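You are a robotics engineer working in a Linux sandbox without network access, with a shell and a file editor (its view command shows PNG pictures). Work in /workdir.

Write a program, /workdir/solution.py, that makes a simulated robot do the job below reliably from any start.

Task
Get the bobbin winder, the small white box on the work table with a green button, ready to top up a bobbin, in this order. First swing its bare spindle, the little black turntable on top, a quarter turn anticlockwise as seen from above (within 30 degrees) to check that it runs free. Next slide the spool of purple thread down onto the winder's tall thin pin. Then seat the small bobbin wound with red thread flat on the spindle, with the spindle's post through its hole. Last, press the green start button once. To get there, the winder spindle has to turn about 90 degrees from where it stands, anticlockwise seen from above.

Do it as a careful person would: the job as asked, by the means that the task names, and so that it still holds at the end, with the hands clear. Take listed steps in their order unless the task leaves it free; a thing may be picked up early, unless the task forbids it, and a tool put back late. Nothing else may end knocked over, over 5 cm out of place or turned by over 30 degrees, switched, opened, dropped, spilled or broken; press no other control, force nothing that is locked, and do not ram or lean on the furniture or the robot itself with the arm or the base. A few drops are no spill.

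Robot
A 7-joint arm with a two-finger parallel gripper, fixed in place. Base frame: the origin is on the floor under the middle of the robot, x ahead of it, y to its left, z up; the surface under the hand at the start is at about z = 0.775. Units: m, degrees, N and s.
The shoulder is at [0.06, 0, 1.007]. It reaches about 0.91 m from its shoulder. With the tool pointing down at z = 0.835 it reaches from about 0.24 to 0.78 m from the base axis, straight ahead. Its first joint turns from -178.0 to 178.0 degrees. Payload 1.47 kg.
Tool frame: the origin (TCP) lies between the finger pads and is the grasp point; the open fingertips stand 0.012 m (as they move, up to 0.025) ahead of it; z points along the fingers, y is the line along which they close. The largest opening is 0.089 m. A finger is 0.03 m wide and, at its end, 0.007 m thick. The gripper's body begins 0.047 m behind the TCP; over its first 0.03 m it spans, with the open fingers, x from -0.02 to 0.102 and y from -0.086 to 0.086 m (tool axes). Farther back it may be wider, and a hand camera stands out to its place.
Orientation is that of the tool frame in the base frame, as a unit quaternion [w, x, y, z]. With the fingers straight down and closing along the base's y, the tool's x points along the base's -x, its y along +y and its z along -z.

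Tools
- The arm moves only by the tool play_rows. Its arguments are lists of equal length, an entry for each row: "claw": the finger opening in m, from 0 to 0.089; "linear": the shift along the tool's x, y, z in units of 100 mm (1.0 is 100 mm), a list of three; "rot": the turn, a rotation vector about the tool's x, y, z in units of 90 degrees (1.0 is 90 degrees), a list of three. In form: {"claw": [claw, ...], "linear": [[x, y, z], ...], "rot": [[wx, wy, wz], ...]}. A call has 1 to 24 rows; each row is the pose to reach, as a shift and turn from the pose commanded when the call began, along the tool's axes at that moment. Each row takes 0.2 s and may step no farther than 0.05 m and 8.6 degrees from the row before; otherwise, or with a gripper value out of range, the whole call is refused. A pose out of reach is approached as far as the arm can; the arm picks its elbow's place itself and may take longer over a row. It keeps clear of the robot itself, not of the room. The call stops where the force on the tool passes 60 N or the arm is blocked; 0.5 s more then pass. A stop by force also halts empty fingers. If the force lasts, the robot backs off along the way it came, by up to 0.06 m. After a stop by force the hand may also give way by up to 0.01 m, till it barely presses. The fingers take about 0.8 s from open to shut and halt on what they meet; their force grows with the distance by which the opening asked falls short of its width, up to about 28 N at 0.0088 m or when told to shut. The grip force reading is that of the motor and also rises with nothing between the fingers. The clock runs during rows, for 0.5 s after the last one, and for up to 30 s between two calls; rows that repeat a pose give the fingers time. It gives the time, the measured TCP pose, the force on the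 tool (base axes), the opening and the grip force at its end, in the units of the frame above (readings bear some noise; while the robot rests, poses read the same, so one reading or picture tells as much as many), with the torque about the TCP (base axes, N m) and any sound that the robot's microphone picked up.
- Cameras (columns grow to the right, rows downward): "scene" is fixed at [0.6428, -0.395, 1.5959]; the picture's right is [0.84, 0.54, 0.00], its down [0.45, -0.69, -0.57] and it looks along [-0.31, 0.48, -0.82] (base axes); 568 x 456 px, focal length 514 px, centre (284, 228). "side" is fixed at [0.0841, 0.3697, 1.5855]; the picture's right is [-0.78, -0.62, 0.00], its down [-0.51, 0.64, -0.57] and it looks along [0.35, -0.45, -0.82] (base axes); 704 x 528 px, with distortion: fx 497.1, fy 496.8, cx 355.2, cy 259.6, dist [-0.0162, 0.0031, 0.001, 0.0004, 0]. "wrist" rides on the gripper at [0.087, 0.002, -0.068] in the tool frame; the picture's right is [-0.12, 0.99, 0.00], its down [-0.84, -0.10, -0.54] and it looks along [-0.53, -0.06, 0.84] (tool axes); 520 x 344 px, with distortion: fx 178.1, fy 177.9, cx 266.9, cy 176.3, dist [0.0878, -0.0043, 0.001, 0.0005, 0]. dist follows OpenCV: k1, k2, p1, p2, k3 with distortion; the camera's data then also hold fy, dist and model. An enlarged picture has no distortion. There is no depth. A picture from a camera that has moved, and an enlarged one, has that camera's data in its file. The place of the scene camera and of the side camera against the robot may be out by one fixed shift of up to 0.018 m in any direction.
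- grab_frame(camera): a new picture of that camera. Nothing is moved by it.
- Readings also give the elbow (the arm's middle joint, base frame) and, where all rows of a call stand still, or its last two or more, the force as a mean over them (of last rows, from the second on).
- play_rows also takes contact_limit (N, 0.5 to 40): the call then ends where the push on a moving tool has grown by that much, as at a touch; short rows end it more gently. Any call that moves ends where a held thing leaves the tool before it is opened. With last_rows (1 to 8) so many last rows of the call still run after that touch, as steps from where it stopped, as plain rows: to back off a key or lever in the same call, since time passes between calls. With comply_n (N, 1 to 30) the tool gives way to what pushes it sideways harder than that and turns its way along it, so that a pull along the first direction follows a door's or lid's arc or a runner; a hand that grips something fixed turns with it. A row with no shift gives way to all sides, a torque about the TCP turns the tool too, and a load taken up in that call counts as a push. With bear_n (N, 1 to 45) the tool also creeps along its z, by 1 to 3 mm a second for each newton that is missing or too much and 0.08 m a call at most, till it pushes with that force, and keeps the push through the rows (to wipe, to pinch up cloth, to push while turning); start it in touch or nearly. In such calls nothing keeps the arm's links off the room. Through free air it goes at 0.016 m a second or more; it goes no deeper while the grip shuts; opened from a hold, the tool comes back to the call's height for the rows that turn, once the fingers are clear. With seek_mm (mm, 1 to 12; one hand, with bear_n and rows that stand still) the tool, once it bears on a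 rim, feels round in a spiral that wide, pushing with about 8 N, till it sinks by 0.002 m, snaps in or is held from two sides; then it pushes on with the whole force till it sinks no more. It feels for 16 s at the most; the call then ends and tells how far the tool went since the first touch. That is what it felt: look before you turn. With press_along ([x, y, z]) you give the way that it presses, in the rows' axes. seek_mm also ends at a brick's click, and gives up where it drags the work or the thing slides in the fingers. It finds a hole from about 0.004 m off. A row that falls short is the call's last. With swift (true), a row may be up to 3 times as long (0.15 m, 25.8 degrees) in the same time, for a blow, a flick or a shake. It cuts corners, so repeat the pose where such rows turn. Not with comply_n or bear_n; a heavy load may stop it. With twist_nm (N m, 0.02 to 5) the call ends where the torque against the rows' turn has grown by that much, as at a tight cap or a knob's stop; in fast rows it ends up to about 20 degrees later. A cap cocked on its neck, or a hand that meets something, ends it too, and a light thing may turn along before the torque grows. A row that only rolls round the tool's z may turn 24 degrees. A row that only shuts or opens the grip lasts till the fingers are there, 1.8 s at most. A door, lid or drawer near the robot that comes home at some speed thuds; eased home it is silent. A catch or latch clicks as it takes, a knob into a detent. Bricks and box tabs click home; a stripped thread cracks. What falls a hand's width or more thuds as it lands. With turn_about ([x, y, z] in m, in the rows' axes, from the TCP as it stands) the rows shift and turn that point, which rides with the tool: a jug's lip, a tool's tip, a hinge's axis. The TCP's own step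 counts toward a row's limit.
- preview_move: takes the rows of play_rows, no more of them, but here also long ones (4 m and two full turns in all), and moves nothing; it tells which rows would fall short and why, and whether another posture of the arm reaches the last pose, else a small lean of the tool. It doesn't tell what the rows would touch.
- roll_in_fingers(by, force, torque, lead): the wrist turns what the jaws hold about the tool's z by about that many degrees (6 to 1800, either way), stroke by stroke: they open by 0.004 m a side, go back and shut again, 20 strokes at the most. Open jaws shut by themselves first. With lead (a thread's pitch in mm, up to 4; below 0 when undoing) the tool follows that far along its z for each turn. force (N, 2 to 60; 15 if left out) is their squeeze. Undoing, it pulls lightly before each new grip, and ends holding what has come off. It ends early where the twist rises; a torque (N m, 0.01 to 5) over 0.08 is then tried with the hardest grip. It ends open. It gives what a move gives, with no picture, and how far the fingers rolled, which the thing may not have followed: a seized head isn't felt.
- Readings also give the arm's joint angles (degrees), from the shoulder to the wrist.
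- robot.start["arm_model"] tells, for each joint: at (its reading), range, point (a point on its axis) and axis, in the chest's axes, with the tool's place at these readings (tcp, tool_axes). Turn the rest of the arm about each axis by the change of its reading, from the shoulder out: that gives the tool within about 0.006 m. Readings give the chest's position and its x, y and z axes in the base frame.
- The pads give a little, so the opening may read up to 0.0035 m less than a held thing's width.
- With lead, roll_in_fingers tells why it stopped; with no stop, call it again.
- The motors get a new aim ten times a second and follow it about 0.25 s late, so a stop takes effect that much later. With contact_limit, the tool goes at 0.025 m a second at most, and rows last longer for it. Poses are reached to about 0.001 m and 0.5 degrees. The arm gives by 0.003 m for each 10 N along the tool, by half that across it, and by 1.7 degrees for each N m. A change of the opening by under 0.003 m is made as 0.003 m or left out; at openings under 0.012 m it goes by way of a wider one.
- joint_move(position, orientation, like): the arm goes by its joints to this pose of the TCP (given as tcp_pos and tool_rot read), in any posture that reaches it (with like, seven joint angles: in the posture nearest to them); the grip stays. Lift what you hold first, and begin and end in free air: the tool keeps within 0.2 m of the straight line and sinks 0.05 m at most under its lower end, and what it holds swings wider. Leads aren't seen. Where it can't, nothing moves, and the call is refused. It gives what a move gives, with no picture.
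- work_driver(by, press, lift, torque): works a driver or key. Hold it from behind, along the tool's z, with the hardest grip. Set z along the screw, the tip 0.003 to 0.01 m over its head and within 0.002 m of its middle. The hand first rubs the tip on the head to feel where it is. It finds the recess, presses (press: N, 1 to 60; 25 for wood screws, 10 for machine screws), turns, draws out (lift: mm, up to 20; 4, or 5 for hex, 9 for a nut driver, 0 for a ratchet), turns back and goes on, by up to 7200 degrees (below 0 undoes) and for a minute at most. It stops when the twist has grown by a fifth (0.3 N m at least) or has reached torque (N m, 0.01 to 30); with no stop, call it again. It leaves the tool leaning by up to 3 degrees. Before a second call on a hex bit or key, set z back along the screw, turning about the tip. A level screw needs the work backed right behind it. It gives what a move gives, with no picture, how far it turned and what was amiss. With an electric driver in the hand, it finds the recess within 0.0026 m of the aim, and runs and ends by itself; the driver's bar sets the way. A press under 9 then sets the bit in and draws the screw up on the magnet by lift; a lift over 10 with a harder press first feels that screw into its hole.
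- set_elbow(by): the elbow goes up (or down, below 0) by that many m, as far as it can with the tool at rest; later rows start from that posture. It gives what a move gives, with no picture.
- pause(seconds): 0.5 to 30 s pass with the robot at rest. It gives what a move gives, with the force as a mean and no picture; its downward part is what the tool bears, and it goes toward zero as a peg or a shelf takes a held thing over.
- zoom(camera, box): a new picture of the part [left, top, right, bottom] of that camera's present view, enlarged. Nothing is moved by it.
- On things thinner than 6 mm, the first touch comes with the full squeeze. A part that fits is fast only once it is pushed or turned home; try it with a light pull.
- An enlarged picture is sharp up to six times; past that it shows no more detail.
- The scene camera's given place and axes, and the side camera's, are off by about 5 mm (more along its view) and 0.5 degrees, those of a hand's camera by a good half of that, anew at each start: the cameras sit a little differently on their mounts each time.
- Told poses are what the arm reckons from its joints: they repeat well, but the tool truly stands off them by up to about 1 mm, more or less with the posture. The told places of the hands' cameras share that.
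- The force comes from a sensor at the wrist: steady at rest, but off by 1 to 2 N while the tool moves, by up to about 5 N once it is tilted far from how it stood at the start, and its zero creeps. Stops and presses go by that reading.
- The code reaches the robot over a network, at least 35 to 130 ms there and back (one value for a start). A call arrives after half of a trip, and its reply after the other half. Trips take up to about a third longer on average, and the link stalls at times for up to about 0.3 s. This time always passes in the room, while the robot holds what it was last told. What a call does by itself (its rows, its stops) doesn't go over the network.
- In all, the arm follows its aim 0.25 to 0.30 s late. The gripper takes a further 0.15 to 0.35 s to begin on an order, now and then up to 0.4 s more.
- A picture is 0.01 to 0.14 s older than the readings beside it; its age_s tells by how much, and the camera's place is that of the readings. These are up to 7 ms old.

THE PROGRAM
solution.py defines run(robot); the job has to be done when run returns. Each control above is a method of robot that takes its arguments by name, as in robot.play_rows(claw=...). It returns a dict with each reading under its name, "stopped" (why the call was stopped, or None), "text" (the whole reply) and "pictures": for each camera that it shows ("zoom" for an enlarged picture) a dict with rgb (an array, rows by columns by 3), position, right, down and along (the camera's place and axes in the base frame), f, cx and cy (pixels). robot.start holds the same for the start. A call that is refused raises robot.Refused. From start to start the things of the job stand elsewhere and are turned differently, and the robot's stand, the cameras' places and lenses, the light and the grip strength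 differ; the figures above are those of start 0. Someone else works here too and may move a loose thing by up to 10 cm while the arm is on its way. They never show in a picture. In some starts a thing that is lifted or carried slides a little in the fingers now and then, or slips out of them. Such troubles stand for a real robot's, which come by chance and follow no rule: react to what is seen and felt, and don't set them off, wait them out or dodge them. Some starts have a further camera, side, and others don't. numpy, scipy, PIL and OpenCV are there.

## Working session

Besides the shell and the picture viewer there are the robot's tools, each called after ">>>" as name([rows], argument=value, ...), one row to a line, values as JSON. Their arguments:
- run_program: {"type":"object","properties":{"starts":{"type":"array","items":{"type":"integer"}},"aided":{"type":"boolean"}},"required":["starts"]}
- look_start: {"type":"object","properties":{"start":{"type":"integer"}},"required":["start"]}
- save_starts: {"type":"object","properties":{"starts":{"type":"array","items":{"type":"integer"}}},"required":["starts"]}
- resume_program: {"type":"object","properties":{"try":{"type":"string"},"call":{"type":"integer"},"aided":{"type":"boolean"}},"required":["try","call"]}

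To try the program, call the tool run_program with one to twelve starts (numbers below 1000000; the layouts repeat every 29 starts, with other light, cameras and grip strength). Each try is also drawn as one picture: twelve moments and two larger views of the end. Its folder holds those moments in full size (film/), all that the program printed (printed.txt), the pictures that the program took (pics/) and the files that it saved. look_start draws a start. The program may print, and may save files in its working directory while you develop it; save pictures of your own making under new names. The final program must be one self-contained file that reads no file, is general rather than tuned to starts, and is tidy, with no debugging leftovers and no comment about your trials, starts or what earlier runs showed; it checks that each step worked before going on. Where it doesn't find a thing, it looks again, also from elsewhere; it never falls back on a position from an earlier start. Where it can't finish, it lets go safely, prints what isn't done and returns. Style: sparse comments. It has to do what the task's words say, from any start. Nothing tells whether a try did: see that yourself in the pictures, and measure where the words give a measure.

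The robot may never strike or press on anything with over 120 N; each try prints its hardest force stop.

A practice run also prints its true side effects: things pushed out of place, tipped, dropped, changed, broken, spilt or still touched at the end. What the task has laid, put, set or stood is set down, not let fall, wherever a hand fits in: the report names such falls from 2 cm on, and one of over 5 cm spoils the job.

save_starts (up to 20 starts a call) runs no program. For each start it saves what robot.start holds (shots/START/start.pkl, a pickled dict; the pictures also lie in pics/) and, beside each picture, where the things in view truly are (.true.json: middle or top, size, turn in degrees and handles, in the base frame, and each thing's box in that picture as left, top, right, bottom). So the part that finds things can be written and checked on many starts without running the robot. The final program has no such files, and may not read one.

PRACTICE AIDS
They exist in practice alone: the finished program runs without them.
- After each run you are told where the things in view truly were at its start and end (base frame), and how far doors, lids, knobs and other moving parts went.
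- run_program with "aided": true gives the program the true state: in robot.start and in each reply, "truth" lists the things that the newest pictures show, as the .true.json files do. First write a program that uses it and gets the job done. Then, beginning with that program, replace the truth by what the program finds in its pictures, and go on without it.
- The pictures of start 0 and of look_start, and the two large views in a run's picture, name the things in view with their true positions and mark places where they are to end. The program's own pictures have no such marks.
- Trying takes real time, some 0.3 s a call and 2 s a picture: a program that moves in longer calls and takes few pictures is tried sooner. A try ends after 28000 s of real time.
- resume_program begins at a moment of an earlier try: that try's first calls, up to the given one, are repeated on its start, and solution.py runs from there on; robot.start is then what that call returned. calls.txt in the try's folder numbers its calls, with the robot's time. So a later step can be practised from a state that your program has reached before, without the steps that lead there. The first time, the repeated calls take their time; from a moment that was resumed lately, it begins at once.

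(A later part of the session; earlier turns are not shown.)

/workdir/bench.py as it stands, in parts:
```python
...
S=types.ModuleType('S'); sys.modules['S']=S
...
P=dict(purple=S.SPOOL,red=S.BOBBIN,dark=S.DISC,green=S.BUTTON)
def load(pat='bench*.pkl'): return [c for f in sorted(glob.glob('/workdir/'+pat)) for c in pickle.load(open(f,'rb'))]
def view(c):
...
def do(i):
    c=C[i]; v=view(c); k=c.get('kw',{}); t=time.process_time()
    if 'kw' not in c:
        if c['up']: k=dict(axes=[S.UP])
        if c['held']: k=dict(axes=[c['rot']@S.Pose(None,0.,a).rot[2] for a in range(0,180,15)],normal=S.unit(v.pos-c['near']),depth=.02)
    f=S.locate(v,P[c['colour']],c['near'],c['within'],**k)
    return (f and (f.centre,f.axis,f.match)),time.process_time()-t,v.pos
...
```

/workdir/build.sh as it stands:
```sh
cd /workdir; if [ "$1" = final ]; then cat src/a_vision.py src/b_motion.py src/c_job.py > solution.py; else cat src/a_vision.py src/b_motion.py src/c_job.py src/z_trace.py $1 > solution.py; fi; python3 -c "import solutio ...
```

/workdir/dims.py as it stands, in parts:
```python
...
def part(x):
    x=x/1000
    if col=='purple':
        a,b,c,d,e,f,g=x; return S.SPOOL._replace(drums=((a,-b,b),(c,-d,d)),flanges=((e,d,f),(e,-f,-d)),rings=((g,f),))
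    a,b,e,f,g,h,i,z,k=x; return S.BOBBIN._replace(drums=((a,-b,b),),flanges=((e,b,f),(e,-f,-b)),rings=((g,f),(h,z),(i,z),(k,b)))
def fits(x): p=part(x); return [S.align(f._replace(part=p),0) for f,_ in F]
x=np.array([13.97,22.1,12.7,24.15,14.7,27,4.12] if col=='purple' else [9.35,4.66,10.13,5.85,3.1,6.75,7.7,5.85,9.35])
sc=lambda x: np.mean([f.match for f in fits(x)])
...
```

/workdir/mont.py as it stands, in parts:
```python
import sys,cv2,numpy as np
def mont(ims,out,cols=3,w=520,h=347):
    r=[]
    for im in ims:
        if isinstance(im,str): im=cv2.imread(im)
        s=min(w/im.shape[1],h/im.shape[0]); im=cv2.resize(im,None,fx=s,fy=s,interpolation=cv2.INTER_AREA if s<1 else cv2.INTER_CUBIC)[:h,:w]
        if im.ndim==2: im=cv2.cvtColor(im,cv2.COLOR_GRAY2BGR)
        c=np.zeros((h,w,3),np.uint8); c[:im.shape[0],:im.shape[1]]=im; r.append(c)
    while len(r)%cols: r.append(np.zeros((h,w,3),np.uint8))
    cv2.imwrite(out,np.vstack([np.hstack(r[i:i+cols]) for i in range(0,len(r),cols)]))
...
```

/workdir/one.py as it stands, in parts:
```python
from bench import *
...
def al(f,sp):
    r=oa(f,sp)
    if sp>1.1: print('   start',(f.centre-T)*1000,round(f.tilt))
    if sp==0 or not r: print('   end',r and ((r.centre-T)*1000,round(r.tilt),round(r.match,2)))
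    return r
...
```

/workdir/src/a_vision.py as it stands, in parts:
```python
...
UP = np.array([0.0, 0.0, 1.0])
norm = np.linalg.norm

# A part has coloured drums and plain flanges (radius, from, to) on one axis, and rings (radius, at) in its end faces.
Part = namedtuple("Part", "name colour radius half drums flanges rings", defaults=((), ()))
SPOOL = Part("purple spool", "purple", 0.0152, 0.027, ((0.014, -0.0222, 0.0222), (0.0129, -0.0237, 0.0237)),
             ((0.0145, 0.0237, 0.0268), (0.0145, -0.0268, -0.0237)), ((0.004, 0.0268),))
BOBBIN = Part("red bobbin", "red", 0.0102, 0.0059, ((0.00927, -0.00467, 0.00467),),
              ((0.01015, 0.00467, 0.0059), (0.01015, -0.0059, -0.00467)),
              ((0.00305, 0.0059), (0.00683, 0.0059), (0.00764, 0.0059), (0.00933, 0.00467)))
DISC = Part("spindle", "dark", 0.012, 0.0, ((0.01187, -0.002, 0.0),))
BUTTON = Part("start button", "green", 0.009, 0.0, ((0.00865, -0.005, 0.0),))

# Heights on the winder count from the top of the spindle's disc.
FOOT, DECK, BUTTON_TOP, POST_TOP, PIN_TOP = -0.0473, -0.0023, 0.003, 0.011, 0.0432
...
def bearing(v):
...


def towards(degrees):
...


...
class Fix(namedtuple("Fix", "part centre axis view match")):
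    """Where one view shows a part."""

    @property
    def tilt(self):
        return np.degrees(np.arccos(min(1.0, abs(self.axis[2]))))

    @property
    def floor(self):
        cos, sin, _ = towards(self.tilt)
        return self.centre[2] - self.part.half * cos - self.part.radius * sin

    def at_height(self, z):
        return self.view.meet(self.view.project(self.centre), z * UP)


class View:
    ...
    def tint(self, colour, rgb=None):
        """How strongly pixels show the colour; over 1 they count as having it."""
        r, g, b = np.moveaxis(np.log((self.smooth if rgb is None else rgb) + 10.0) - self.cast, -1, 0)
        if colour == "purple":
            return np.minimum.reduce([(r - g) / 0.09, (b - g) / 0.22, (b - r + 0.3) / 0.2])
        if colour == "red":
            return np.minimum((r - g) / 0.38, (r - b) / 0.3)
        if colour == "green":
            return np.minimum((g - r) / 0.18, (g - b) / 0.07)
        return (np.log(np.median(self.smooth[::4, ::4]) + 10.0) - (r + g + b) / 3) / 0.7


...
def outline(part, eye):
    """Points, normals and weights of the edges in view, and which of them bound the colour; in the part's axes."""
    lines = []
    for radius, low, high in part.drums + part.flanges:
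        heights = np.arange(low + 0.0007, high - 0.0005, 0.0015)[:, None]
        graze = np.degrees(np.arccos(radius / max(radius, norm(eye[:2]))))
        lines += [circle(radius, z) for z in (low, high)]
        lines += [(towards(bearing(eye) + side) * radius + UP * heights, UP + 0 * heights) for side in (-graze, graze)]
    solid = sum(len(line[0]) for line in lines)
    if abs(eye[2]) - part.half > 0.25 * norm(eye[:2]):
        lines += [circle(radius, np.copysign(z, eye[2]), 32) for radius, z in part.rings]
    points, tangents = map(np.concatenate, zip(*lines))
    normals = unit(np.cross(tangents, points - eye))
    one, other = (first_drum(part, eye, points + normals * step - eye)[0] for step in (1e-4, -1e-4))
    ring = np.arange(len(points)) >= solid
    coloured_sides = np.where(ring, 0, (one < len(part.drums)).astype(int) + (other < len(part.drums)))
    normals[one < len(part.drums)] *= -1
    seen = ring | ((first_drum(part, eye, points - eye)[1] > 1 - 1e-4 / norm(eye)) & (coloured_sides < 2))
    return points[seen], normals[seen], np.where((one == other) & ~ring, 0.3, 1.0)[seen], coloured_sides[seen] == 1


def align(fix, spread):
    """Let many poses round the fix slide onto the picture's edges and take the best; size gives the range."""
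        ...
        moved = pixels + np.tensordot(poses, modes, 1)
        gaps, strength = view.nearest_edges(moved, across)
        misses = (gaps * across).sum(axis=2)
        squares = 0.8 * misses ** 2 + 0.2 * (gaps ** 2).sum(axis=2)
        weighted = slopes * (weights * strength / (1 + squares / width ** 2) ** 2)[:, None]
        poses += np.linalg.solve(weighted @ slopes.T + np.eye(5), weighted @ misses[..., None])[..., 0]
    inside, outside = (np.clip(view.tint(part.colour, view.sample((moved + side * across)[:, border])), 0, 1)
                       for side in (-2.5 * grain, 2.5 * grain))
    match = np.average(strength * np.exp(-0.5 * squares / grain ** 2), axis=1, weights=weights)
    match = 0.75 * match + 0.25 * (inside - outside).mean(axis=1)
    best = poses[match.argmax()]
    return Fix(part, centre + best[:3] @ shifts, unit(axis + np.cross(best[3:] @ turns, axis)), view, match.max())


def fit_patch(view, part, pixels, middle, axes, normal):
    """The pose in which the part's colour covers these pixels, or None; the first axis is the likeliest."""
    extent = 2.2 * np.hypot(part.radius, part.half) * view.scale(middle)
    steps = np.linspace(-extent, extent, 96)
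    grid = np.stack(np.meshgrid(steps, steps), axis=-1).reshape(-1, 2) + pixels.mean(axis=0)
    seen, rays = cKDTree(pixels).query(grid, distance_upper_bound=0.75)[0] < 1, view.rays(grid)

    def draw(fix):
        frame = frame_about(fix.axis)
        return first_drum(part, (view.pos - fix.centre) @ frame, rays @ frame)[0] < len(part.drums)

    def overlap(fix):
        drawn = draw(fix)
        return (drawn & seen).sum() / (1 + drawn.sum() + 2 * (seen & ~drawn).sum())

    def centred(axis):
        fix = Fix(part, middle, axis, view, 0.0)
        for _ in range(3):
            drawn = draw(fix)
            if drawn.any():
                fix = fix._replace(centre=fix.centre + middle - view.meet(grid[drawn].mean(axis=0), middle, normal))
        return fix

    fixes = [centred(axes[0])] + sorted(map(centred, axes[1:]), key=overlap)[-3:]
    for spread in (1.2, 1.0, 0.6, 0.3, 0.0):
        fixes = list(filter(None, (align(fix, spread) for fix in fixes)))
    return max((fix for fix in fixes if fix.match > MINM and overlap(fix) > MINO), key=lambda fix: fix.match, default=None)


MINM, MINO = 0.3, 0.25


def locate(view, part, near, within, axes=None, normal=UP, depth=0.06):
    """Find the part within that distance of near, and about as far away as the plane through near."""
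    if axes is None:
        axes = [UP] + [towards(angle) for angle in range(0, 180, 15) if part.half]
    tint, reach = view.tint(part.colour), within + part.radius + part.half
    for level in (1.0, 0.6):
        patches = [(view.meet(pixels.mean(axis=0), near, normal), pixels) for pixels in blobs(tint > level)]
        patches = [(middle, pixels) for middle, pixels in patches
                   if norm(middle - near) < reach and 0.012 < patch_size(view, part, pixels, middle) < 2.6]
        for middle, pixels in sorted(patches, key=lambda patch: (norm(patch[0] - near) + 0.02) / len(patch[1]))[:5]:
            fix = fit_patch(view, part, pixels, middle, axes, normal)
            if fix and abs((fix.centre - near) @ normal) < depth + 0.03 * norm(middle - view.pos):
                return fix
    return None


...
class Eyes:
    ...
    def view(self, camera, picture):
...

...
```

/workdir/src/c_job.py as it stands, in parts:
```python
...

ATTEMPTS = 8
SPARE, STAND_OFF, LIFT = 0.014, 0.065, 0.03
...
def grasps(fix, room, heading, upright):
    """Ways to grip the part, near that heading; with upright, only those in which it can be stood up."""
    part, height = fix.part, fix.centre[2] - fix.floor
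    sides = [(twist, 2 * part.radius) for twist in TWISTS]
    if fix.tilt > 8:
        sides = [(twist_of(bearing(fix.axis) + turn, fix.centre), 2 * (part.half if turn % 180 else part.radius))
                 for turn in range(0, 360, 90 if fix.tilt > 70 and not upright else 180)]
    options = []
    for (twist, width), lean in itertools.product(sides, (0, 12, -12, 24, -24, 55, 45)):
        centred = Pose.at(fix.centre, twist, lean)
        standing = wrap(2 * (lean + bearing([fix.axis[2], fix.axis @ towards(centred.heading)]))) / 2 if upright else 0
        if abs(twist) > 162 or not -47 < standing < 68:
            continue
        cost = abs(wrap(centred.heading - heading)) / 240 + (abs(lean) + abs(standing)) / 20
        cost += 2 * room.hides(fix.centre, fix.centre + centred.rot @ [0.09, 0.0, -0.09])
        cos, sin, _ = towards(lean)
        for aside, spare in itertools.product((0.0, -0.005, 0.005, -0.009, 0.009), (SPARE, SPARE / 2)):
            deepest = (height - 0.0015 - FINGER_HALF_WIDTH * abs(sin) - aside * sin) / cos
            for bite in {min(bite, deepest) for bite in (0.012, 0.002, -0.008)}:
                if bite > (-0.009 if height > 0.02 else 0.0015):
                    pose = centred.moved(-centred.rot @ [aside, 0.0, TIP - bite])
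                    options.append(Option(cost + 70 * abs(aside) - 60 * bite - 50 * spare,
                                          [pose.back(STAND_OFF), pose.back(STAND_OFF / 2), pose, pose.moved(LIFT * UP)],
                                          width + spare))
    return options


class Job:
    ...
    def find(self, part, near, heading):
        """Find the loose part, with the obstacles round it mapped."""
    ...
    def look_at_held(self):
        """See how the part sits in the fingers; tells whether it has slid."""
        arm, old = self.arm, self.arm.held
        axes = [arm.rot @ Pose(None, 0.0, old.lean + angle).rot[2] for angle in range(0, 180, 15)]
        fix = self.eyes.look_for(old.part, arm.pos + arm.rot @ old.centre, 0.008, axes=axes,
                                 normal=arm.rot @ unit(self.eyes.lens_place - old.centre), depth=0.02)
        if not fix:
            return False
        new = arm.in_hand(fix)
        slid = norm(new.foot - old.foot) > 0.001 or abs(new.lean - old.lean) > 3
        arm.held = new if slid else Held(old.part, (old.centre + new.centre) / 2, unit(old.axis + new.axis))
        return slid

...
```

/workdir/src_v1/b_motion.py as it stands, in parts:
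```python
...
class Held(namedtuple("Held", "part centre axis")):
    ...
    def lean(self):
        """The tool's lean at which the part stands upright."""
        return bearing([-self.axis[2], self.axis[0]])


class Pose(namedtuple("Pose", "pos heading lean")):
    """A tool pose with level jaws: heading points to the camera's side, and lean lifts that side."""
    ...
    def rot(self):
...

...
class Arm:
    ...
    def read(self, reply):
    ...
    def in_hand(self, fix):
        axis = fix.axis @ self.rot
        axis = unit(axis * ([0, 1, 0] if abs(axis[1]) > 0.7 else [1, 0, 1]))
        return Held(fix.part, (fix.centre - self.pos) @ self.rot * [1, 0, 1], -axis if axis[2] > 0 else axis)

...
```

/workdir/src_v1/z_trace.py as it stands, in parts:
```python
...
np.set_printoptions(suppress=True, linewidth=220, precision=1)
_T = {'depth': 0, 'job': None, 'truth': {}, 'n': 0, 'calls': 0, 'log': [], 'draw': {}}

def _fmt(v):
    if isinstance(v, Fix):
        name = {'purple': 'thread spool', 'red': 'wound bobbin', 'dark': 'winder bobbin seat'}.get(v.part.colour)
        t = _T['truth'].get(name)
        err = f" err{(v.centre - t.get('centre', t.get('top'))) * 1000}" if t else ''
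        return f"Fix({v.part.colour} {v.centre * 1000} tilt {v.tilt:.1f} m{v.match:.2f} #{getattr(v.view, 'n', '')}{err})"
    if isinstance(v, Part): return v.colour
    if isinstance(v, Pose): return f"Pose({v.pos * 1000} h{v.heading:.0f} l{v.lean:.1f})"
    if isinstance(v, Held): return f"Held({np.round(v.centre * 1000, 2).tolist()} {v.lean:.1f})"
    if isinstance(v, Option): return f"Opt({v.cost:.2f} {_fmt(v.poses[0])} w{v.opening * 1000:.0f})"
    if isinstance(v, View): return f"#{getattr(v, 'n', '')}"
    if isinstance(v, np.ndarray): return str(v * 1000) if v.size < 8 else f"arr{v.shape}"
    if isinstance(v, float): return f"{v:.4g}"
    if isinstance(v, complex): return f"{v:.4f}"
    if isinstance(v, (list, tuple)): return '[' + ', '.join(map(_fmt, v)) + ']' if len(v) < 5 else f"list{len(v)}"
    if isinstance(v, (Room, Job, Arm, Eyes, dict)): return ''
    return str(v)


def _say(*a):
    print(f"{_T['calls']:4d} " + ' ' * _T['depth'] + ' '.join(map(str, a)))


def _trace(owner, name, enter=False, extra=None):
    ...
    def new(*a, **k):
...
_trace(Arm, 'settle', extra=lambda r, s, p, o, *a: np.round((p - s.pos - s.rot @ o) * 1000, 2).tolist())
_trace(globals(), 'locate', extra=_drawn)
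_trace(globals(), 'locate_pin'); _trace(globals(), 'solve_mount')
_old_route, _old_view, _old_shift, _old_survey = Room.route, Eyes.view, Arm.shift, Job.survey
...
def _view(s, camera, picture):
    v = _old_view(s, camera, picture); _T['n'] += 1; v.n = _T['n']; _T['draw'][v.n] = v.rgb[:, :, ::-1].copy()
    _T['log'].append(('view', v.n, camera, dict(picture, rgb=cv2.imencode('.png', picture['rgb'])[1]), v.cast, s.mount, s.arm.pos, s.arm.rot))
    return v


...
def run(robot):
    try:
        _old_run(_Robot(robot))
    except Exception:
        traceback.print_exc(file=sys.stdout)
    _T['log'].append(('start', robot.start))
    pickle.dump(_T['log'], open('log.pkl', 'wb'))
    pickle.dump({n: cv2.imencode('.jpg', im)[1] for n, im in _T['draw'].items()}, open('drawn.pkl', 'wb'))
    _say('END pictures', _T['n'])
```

View /workdir/pics/m.png

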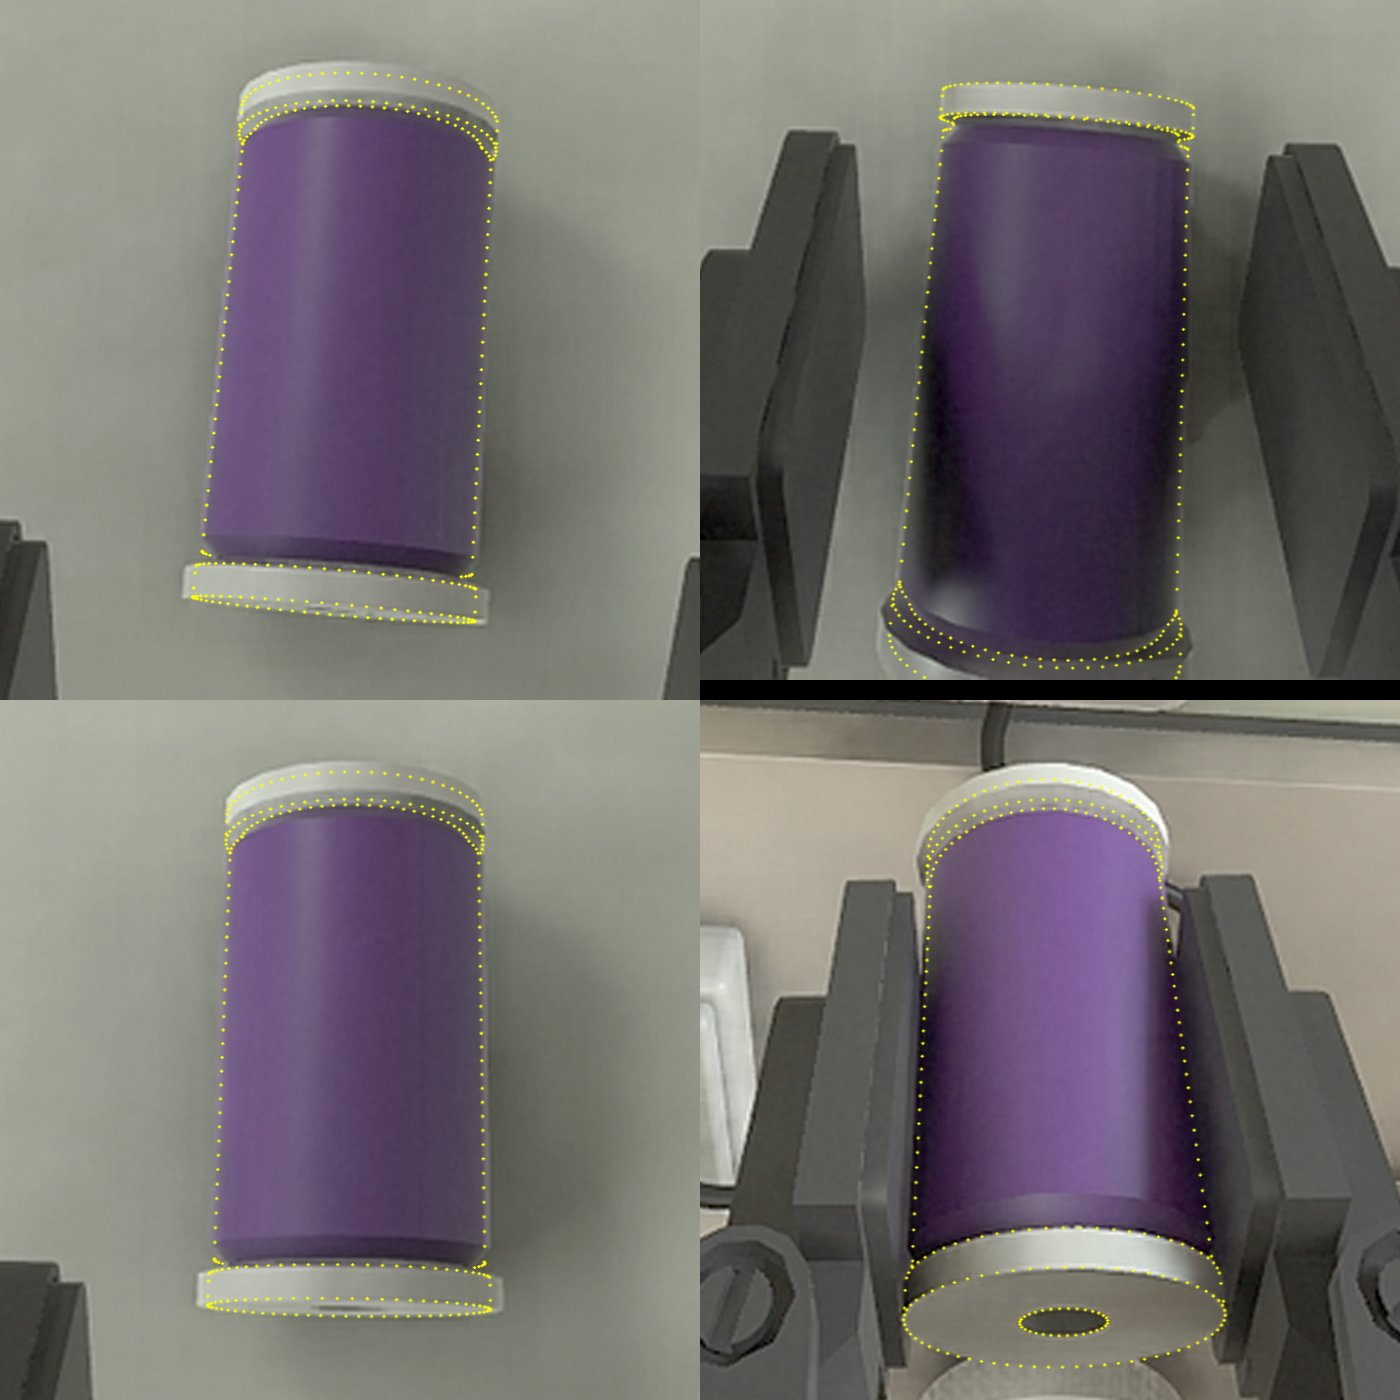

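```bash
cd /workdir && python3 - <<'E'
s=open('src/a_vision.py').read()
s=s.replace('((0.0145, 0.0237, 0.0268), (0.0145, -0.0268, -0.0237)), ((0.004, 0.0268),))','((0.0145, 0.024, 0.027), (0.0154, -0.027, -0.024)), ((0.004, 0.027),))').replace('(0.0129, -0.0237, 0.0237)','(0.0129, -0.024, 0.024)')
s=s.replace('''    for spread in (1.2, 1.0, 0.6, 0.3, 0.0):
        fixes = list(filter(None, (align(fix, spread) for fix in fixes)))
''','''    for spread, both_ends in ((1.2, False), (1.0, True), (0.6, False), (0.3, True), (0.0, False)):
        fixes += [fix._replace(axis=-fix.axis) for fix in fixes if both_ends and part.half]
        fixes = sorted(filter(None, (align(fix, spread) for fix in fixes)), key=lambda fix: -fix.match)[:3]
''')
s=s.replace("return max((fix for fix in fixes if fix.match > MINM and overlap(fix) > MINO), key=lambda fix: fix.match, default=None)","return next((fix for fix in fixes if fix.match > MINM and overlap(fix) > MINO), None)")
open('src/a_vision.py','w').write(s)
s=open('dims.py').read()
s=s.replace("a,b,c,d,e,f,g=x; return S.SPOOL._replace(drums=((a,-b,b),(c,-d,d)),flanges=((e,d,f),(e,-f,-d)),rings=((g,f),))","a,b,c,d,e,f,g,E,B,D=x; return S.SPOOL._replace(drums=((a,-B,b),(c,-D,d)),flanges=((e,d,f),(E,-f,-D)),rings=((g,f),))").replace("[13.97,22.1,12.7,24.15,14.7,27,4.12]","[14,22.2,12.9,24,14.5,27,4,15.4,22.2,24]")
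open('dims.py','w').write(s)
E
python3 bench.py "c['colour'] in ('purple')"; python3 dims.py purple
```

```text
('purple', 'far') 21 range -6.6±8.9 lat 10.1 m [40. 46. 66.] t 1.1/1.9
    none 1 47
('purple', 'held') 26 range -0.2±0.9 lat 0.4 m [42. 44. 56.] t 1.0/1.1
    fp 1 20?m0.52
('purple', 'near') 74 range 0.9±3.4 lat 0.7 m [44. 57. 66.] t 0.9/1.7
    bad 11 9:8/1m0.65 24:8/0m0.62 30:13/1m0.44 41:8/1m0.71 88:8/1m0.72 92:8/1m0.71 96:9/1m0.71 108:9/1m0.65 109:12/2m0.69 111:13/2m0.61 114:4/1m0.61
37
0.6172919815010994
[14.0, 22.33, 12.62, 23.85, 14.49, 27.04, 3.99, 15.68, 21.87, 23.8] 0.642 range ratio 1.003
[14.01, 22.43, 12.5, 23.9, 14.54, 27.06, 3.99, 15.65, 21.67, 23.71] 0.647 range ratio 1.0034
[14.03, 22.47, 12.43, 23.91, 14.55, 27.07, 4.0, 15.62, 21.57, 23.7] 0.649 range ratio 1.0036
[14.03, 22.49, 12.4, 23.92, 14.55, 27.08, 4.0, 15.6, 21.54, 23.71] 0.649 range ratio 1.0036
```

```bash
cd /workdir && python3 - <<'E'
s=open('src/a_vision.py').read()
a=s.index('SPOOL = '); b=s.index('BOBBIN = ')
s=s[:a]+'''SPOOL = Part("purple spool", "purple", 0.0152, 0.027, ((0.014, -0.0218, 0.0222), (0.0125, -0.0238, 0.0238)),
             ((0.0145, 0.0238, 0.027), (0.01556, -0.027, -0.0238)), ((0.004, 0.027),))
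'''+s[b:]
open('src/a_vision.py','w').write(s)
E
sed -i 's/round(r.tilt),round(r.match,2)/round(r.tilt),int(np.sign(r.axis[2])),float(round(r.match,2))/' one.py
python3 bench.py "c['colour'] in ('purple')"; python3 one.py 41 88 109 | grep -v "start \[\|tint"; python3 rep.py 9 24 30 41 88 109
```

```text
('purple', 'far') 21 range -2.5±9.8 lat 10.1 m [40. 46. 68.] t 1.1/1.8
    none 1 47
('purple', 'held') 26 range 0.2±1.1 lat 0.5 m [38. 40. 61.] t 0.9/1.0
    bad 2 5:3/2m0.66 6:3/2m0.62
    fp 1 20?m0.57
('purple', 'near') 74 range 0.9±3.5 lat 0.8 m [45. 58. 69.] t 0.9/1.7
    bad 8 9:9/1m0.65 24:10/0m0.62 30:14/1m0.45 88:10/1m0.71 92:10/1m0.70 96:10/1m0.70 109:12/1m0.69 111:15/2m0.61
41 011_start0 106 [ 2.4 -6.4 10.8] 0.04
  patch 1320 [15.6 -0.9 10.8]
   end (array([-0.1,  0.4, -0.5]), 0, 1, 0.71)
   end (array([-4. ,  0.9, -9.1]), 2, -1, 0.7)
   end (array([-0.1,  0.4, -0.5]), 0, 1, 0.71)
88 011_start10 38 [ 6.2 12.4  8.3] 0.04
  patch 1645 [ -8.6 -13.1   8.3]
   end (array([ 2. ,  4.2, -8.6]), 2, -1, 0.71)
   end (array([ 2. ,  4.2, -8.6]), 2, -1, 0.71)
   end (array([-0.4,  0.5, -1.5]), 0, 1, 0.7)
109 011_start11 39 [ 1.1  0.4 11.4] 0.12
  patch 197 [-9.8  9.8 11.4]
   end (array([  5.6,  -2.8, -10.8]), 2, -1, 0.69)
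   end (array([  5.6,  -2.8, -10.8]), 2, -1, 0.69)
   end (array([ 1.8, -0.3, -1.3]), 1, 1, 0.64)
```

View /workdir/pics/m.png

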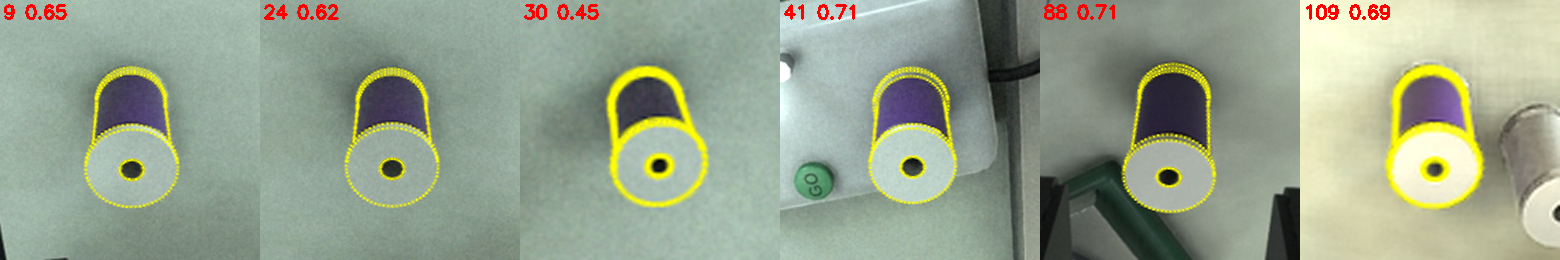

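```bash
cd /workdir && python3 - <<'E'
s=open('src/a_vision.py').read()
s=s.replace("        fixes = sorted(filter(None, (align(fix, spread) for fix in fixes)), key=lambda fix: -fix.match)[:3]\n","""        fixes = sorted(filter(None, (align(fix, spread) for fix in fixes)),
                       key=lambda fix: -fix.match - 0.02 * fix.axis @ axes[0])[:3]
""")
s=s.replace("match = np.average(strength * np.exp(-0.5 * squares / grain ** 2), axis=1, weights=weights)","match = strength * np.exp(-0.5 * squares / grain ** 2) @ weights / (0.7 * weights.sum() + 70 * bool(part.half) + 0.3 * weights.sum() * (not part.half))")
s=s.replace("np.copysign(z, eye[2]), 32)","np.copysign(z, eye[2]), 48)")
s=s.replace("(0.3, True), (0.0, False))","(0.5, True), (0.2, False), (0.0, False))")
open('src/a_vision.py','w').write(s)
s=open('bench.py').read()
s=s.replace("axes=[c['rot']@S.Pose(None,0.,a).rot[2] for a in range(0,180,15)]","axes=[S.UP]+[c['rot']@S.Pose(None,0.,a).rot[2] for a in range(0,180,15)]")
open('bench.py','w').write(s)
E
python3 bench.py "c['colour'] in ('purple','red')"
```

```text
('purple', 'far') 21 range -2.5±9.8 lat 10.1 m [40. 45. 71.] t 1.3/2.4
    none 1 135
('purple', 'held') 26 range 0.2±1.0 lat 0.6 m [37. 39. 64.] t 1.2/1.2
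    bad 2 5:3/2m0.69 6:3/2m0.64
    fp 1 33?m0.60
('purple', 'near') 74 range 0.9±2.6 lat 0.7 m [46. 62. 71.] t 1.1/2.1
    bad 4 37:10/0m0.64 43:7/1m0.46 253:12/1m0.71 255:15/2m0.63
('red', 'far') 49 range -1.5±8.7 lat 11.5 m [73. 73. 80.] t 2.2/9.5
    fp 1 57:m0.47
('red', 'held') 17 range 0.5±0.7 lat 0.8 m [77. 78. 84.] t 1.3/1.5
('red', 'near') 99 range -0.3±23.0 lat 0.7 m [48. 62. 81.] t 1.0/2.1
    none 10 18 19 77 79 81 87 123 125 179 237
    bad 6 66:19/1m0.53 103:146/7m0.53 110:145/7m0.54 116:40/4m0.66 186:11/1m0.48 281:11/0m0.56
```

```bash
cd /workdir && python3 - <<'E'
s=open('src/a_vision.py').read()
s=s.replace("@ weights / (0.7 * weights.sum() + 70 * bool(part.half) + 0.3 * weights.sum() * (not part.half))","@ weights / weights.sum()")
s=s.replace("0.02 * fix.axis @ axes[0]","0.025 * fix.axis @ axes[0]")
open('src/a_vision.py','w').write(s)
E
python3 bench.py
```

```text
('dark', 'far') 10 range 4.9±8.8 lat 7.2 m [91. 91. 96.] t 0.2/0.3
('dark', 'near') 78 range -0.1±1.8 lat 2.7 m [75. 85. 88.] t 0.2/0.6
    fp 8 147?m0.75 177?m0.75 188?m0.75 191?m0.75 284?m0.75 361?m0.72 419?m0.73 422?m0.73
('green', 'far') 10 range 5.9±2.4 lat 0.1 m [71. 74. 83.] t 0.2/0.3
('green', 'near') 40 range 0.5±2.5 lat 0.1 m [73. 76. 83.] t 0.2/0.2
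('purple', 'far') 21 range -2.5±9.8 lat 10.1 m [39. 44. 69.] t 1.3/2.3
    none 1 215
('purple', 'held') 26 range 0.2±1.0 lat 0.6 m [37. 38. 62.] t 1.2/1.4
    bad 2 28:3/2m0.67 29:3/2m0.62
    fp 1 81?m0.58
('purple', 'near') 74 range 0.9±2.6 lat 0.7 m [45. 59. 69.] t 1.1/2.0
    bad 4 85:10/0m0.63 91:7/1m0.45 383:12/1m0.70 385:15/2m0.62
('red', 'far') 49 range -1.5±8.7 lat 11.5 m [68. 68. 74.] t 2.2/9.4
    fp 1 109:m0.48
('red', 'held') 17 range 0.5±0.7 lat 0.8 m [71. 72. 77.] t 1.4/1.6
('red', 'near') 99 range -0.3±5.3 lat 0.7 m [44. 58. 75.] t 1.0/2.1
    none 11 44 46 131 133 135 141 159 166 183 261 345
    bad 4 118:19/1m0.49 172:40/4m0.61 268:11/1m0.44 415:12/0m0.52
```

```bash
cd /workdir && python3 - <<'E'
from bench import *
C,R=pickle.load(open('last.pkl','rb'))
for i in (147,177,188,191,284,361,419,422):
    T=[c['truth'] for c in C[:i] if c['colour']=='dark' and c['truth'] is not None][-1]; print(i,(R[i][0][0]-T)*1000)
for i in (44,46,131,133,135,141,159,166,183): print(i,C[i]['run'],C[i]['n'],C[i]['within'])
E
python3 rep.py 147 284 361 419 44 46 131 159 166 183 172 268
```

```text
147 [-19.  -35.  -51.8]
177 [-18.3 -34.3 -52. ]
188 [-18.5 -34.5 -51.6]
191 [-18.7 -33.9 -51.4]
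284 [ 11.2 -39.5 -49.6]
361 [-18.5 -35.6 -54.6]
419 [ 14.2 -36.8 -50. ]
422 [ 14.5 -36.7 -50.6]
44 010_start1 70 0.05248
46 010_start1 71 0.05248
131 011_start0 171 0.12
133 011_start0 173 0.12
135 011_start0 175 0.12
141 011_start0 204 0.12
159 011_start0 264 0.12
166 011_start0 293 0.12
183 011_start0 352 0.12
```

View /workdir/pics/m.png

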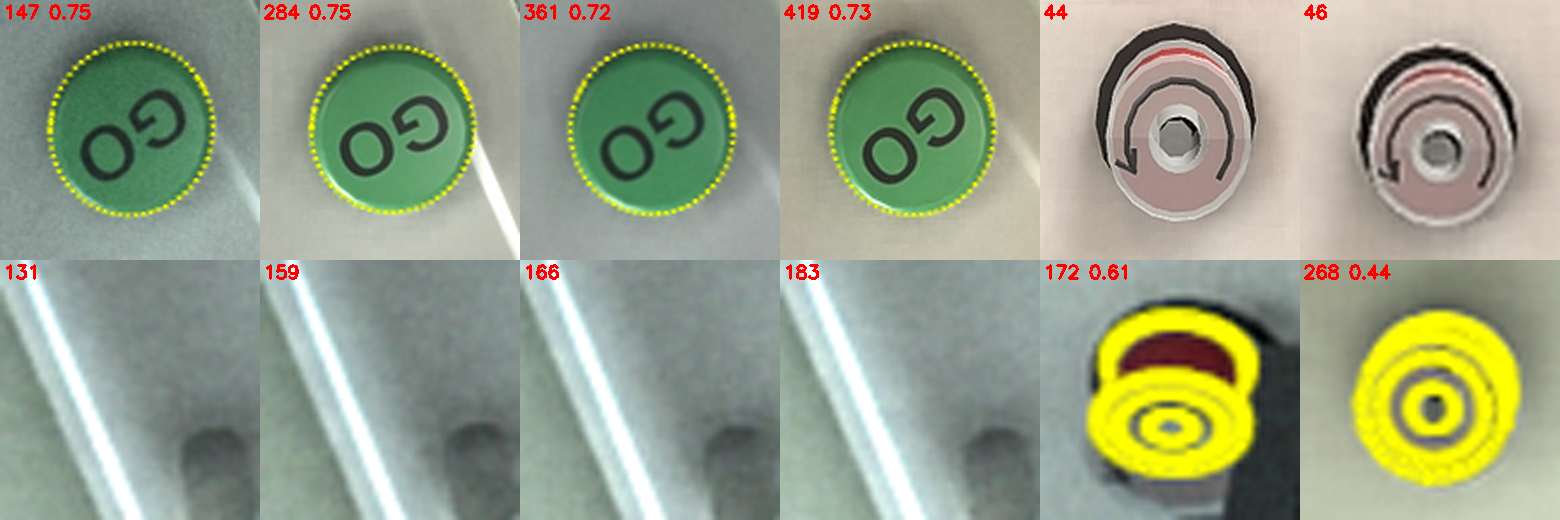

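```bash
cd /workdir && python3 - <<'E'
s=open('src/a_vision.py').read()
s=s.replace("        return (np.log(np.median(self.smooth[::4, ::4]) + 10.0) - (r + g + b) / 3) / 0.7\n","        return (np.log(np.median(self.smooth[::4, ::4]) + 10.0) - g - np.abs(g - r)) / 0.7\n")
a=s.index('# A part has coloured'); b=s.index('# Heights on the winder')
s=s[:a]+'''# A part has coloured drums and plain flanges (radius, from, to) on one axis, and rings (radius, at) in its end faces.
Part = namedtuple("Part", "name colour least_match radius half drums flanges rings", defaults=((), ()))
SPOOL = Part("purple spool", "purple", 0.34, 0.0152, 0.027, ((0.014, -0.0218, 0.0222), (0.0125, -0.0238, 0.0238)),
             ((0.0145, 0.0238, 0.027), (0.01556, -0.027, -0.0238)), ((0.004, 0.027),))
BOBBIN = Part("red bobbin", "red", 0.5, 0.0102, 0.0059, ((0.00927, -0.00467, 0.00467),),
              ((0.01015, 0.00467, 0.0059), (0.01015, -0.0059, -0.00467)),
              ((0.00305, 0.0059), (0.00683, 0.0059), (0.00764, 0.0059), (0.00933, 0.00467)))
DISC = Part("spindle", "dark", 0.6, 0.012, 0.0, ((0.01187, -0.002, 0.0),))
BUTTON = Part("start button", "green", 0.55, 0.009, 0.0, ((0.00865, -0.005, 0.0),))

'''+s[b:]
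s=s.replace("fix.match > MINM and overlap(fix) > MINO","fix.match > part.least_match and overlap(fix) > 0.25").replace("MINM, MINO = 0.3, 0.25\n\n\n","")
open('src/a_vision.py','w').write(s)
E
python3 bench.py "c['held'] or c['colour'] in ('dark','green')"
cat > held.py <<'E'
from bench import *
C,R=pickle.load(open('last.pkl','rb'))
for c,(r,t,e) in zip(C,R):
    if c['held'] and r:
        x=(r[0]-c['pos'])@c['rot']*1000; a=r[1]@c['rot']; a*=-np.sign(a[2]); f=x-a*P[c['colour']].half*1000
        print(c['run'][4:],c['n'],c['colour'][0],np.round(f,2).tolist(),f"{np.degrees(np.arctan2(a[0],-a[2])):.1f} {np.degrees(a[1]):.1f} {r[2]:.2f}",end=' | ')
E
python3 held.py
```

```text
('dark', 'far') 10 range 4.9±8.8 lat 7.2 m [91. 91. 97.] t 0.2/0.3
('dark', 'near') 78 range -0.1±1.8 lat 2.7 m [76. 86. 90.] t 0.2/0.6
    fp 6 75?m0.61 77?m0.63 79?m0.62 81?m0.63 111?m0.61 148?m0.60
('green', 'far') 10 range 5.9±2.4 lat 0.1 m [71. 74. 83.] t 0.2/0.3
('green', 'near') 40 range 0.5±2.5 lat 0.1 m [73. 76. 83.] t 0.2/0.2
('purple', 'held') 26 range 0.2±1.0 lat 0.6 m [37. 38. 62.] t 1.1/1.2
    bad 2 23:3/2m0.67 24:3/2m0.62
    fp 1 59?m0.58
('red', 'held') 17 range 0.5±0.7 lat 0.8 m [71. 72. 77.] t 1.3/1.4
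start1 45 p [-0.3, 0.4, 39.91] 0.0 -0.3 0.67 | start1 46 p [-0.53, 0.16, 39.91] 0.2 -0.3 0.62 | start1 67 r [5.43, 0.11, 29.89] -11.9 0.4 0.83 | start1 68 r [5.85, 0.11, 29.35] -11.9 0.5 0.84 | start0 43 p [-8.85, -0.02, 40.42] -0.1 -0.4 0.62 | start0 44 p [-9.27, 0.05, 40.08] -0.0 -0.3 0.61 | start0 45 p [-9.08, -0.0, 40.25] -0.1 -0.3 0.65 | start0 46 p [-9.34, 0.07, 40.31] -0.1 -0.4 0.63 | start0 47 p [-9.48, 0.25, 40.07] -0.1 -0.3 0.62 | start0 48 p [-9.02, 0.31, 40.1] -0.1 -0.4 0.61 | start0 49 p [-8.48, 0.22, 40.06] -2.0 -0.4 0.61 | start0 50 p [-8.05, 0.06, 40.05] -2.1 -0.3 0.58 | start0 51 p [-8.42, 0.07, 39.93] -1.7 -0.2 0.61 | start0 52 p [-8.21, -0.1, 40.3] -1.8 -0.3 0.63 | start0 88 p [0.21, -0.07, 39.58] 0.1 -0.2 0.63 | start0 89 p [0.11, 0.26, 39.41] 0.0 -0.1 0.62 | start0 90 p [0.04, -0.21, 39.53] 0.0 0.0 0.62 | start0 91 p [-0.14, 0.12, 39.69] 0.2 -0.2 0.64 | start0 153 r [0.42, -0.2, 26.43] -0.0 -0.2 0.76 | start0 154 r [0.41, -0.04, 26.5] -0.2 -0.1 0.77 | start2 160 p [15.79, -0.18, 34.59] -42.9 0.2 0.38 | start2 161 p [15.63, -0.12, 35.23] -41.4 0.5 0.37 | start2 162 p [15.22, 0.21, 35.2] -41.3 0.5 0.37 | start2 163 p [18.76, 0.02, 33.34] -47.3 0.3 0.38 | start2 221 r [0.25, 0.23, 26.27] -0.2 -0.0 0.80 | start2 222 r [0.22, -0.01, 26.43] -0.5 0.0 0.79 | start10 88 p [9.23, -0.08, 40.0] 0.1 0.1 0.65 | start10 89 p [8.97, -0.01, 40.11] 0.1 0.1 0.64 | start10 118 r [10.68, 0.14, 28.09] -24.0 1.4 0.77 | start10 119 r [10.46, -0.31, 27.99] -24.1 1.5 0.76 | start10 120 r [10.39, -0.23, 28.33] -24.0 1.4 0.72 | start10 121 r [10.36, -0.37, 28.15] -24.0 1.4 0.72 | start10 122 r [10.69, -0.2, 28.07] -24.0 1.3 0.72 | start10 123 r [10.41, -0.01, 28.35] -24.0 1.3 0.71 | start10 124 r [10.63, -0.28, 28.23] -24.1 1.4 0.71 | start10 161 r [-1.19, 0.36, 29.63] 0.2 0.3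 0.80 | start10 162 r [-1.18, 0.38, 29.7] 0.0 0.4 0.77 | start11 47 p [5.74, -0.2, 39.32] -12.0 -0.2 0.61 | start11 48 p [6.07, 0.21, 39.33] -12.0 -0.2 0.61 | start11 49 p [5.63, 0.13, 39.51] -12.0 -0.3 0.63 | start11 50 p [5.61, 0.19, 39.66] -12.0 -0.1 0.65 | start11 90 r [-8.71, 0.22, 27.36] -0.2 0.4 0.82 | start11 91 r [-8.62, -0.12, 27.2] -0.1 0.4 0.81 | 
```

```bash
cd /workdir && python3 - <<'E'
def sub(f,*pairs):
    s=open(f).read()
    for a,b in pairs:
        assert a in s,a
        s=s.replace(a,b)
    open(f,'w').write(s)
sub('src/a_vision.py',('"dark", 0.6,','"dark", 0.68,'),
("def fit_patch(view, part, pixels, middle, axes, normal):\n    \"\"\"The pose in which the part's colour covers these pixels, or None; the first axis is the likeliest.\"\"\"\n",
 "def fit_patch(view, part, pixels, middle, axes, normal):\n    \"\"\"The pose in which the part's colour covers these pixels, or None. Of the axes, the first is the likeliest.\"\"\"\n    either_end = axes is None and part.half\n    axes = axes or [UP] + [towards(angle) for angle in range(0, 180, 15) if either_end]\n"),
("    if axes is None:\n        axes = [UP] + [towards(angle) for angle in range(0, 180, 15) if part.half]\n",""),
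("    for spread, both_ends in ((1.2, False), (1.0, True), (0.6, False), (0.5, True), (0.2, False), (0.0, False)):\n        fixes += [fix._replace(axis=-fix.axis) for fix in fixes if both_ends and part.half]\n",
 "    for spread in (1.2, 1.0, 0.6, 0.5, 0.2, 0.0):\n        fixes += [fix._replace(axis=-fix.axis) for fix in fixes if either_end and spread in (1.0, 0.5)]\n"))
sub('src/b_motion.py',('''    @property
    def foot(self):
        return self.centre - self.part.half * self.axis
''','''    @property
    def up(self):
        return -self.axis if self.axis[2] > 0 else self.axis

    @property
    def foot(self):
        return self.centre - self.part.half * self.up
'''),("bearing([-self.axis[2], self.axis[0]])","bearing([-self.up[2], self.up[0]])"),
("[1, 0, 1], -axis if axis[2] > 0 else axis)","[1, 0, 1], axis)"))
sub('src/c_job.py',("ATTEMPTS = 8","ATTEMPTS = 12"),
("        axes = [arm.rot @ Pose(None, 0.0, old.lean + angle).rot[2] for angle in range(0, 180, 15)]\n",
 "        axes = [arm.rot @ Rotation.from_euler(\"y\", angle, degrees=True).apply(old.axis)\n                for angle in sorted(range(-75, 91, 15), key=abs)]\n"),
("norm(new.foot - old.foot) > 0.001 or","norm(new.foot - old.foot) > 0.06 * old.part.radius or"),
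("        cos, sin, _ = towards(lean)\n        for aside","        cost += 5 * (upright and part is SPOOL and fix.axis @ centred.rot[:, 2] > 0)\n        cos, sin, _ = towards(lean)\n        for aside"),
("            if fix:\n                return fix\n        return None\n\n    def find(","            if fix and fix.match > 0.48:\n                return fix\n        return None\n\n    def find("))
sub('src/z_trace.py',('''    print(f"{_T['calls']:4d} " + ' ' * _T['depth'] + ' '.join(map(str, a)))
''','''    _T['lines'].append(f"{_T['calls']:4d} " + ' ' * _T['depth'] + ' '.join(map(str, a)))


_print = print


def print(*a):
    _print(*a); _T['lines'].append(' '.join(map(str, a)))
'''),("'draw': {}}","'draw': {}, 'lines': [], 'cases': [], 'views': {}}"),
("    _say('END pictures', _T['n'])","    pickle.dump(_T['cases'], open('cases.pkl', 'wb'))\n    print('END calls', _T['calls'], 'pictures', _T['n'])\n    open('trace.txt', 'w').write('\\n'.join(_T['lines']))"),
("    _T['log'].append(('view', v.n, camera, dict(picture, rgb=cv2.imencode('.png', picture['rgb'])[1]), v.cast, s.mount, s.arm.pos, s.arm.rot))\n",
 "    _T['log'].append(('view', v.n, camera, dict(picture, rgb=cv2.imencode('.png', picture['rgb'])[1]), v.cast, s.mount, s.arm.pos, s.arm.rot))\n    _T['views'][v.n] = _T['log'][-1]\n"),
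("_trace(globals(), 'locate', extra=_drawn)\n","""_old_locate = locate


def locate(view, part, near, within, axes=None, **k):
    r = _old_locate(view, part, near, within, axes, **k); _, n, cam, pic, cast, mount, pos, rot = _T['views'][view.n]
    t = _T['truth'].get({'purple': 'thread spool', 'red': 'wound bobbin', 'dark': 'winder bobbin seat'}.get(part.colour))
    _T['cases'].append(dict(n=n, colour=part.colour, near=near, within=within, kw=dict(k, axes=axes), old=r and r.centre, held='depth' in k, cam=cam, pic=pic, cast=cast,
                            mount=mount, pos=pos, rot=rot, truth=t and np.array(t.get('centre', t.get('top')))))
    return r


_trace(globals(), 'locate', extra=_drawn)
"""),("tilt {v.tilt:.1f} m","tilt {v.tilt * np.sign(v.axis[2]):.1f} m"))
sub('bench.py',("return [c for f in sorted(glob.glob('/workdir/'+pat)) for c in pickle.load(open(f,'rb'))]","return [dict(c,run=c.get('run',f.split('/')[-2])) for p in pat.split(',') for f in sorted(glob.glob('/workdir/'+p)) for c in pickle.load(open(f,'rb'))]"))
E
cat > tv.sh <<'E'
# condensed trace: tv.sh RUN FROM TO
sed -n "${2:-1},${3:-\$}p" /workdir/runs/$1/trace.txt | cut -c1-200 | grep -v "in_hand\|green\| \. [-0-9]\|route\|< inspect\|< find\|> inspect\|> find\|survey\|stand_over\|go_to_best\|settle\|dark\|< look_at_seat\|< push_down" | sed 's/ \+/ /g; s/list[0-9]* //; s/Fix(\(purple\|red\) /(/'
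E
bash build.sh; df -h /workdir | tail -1
```

```text
1354 solution.py
/dev/vda        252G  2.4G   79G   3% /
```

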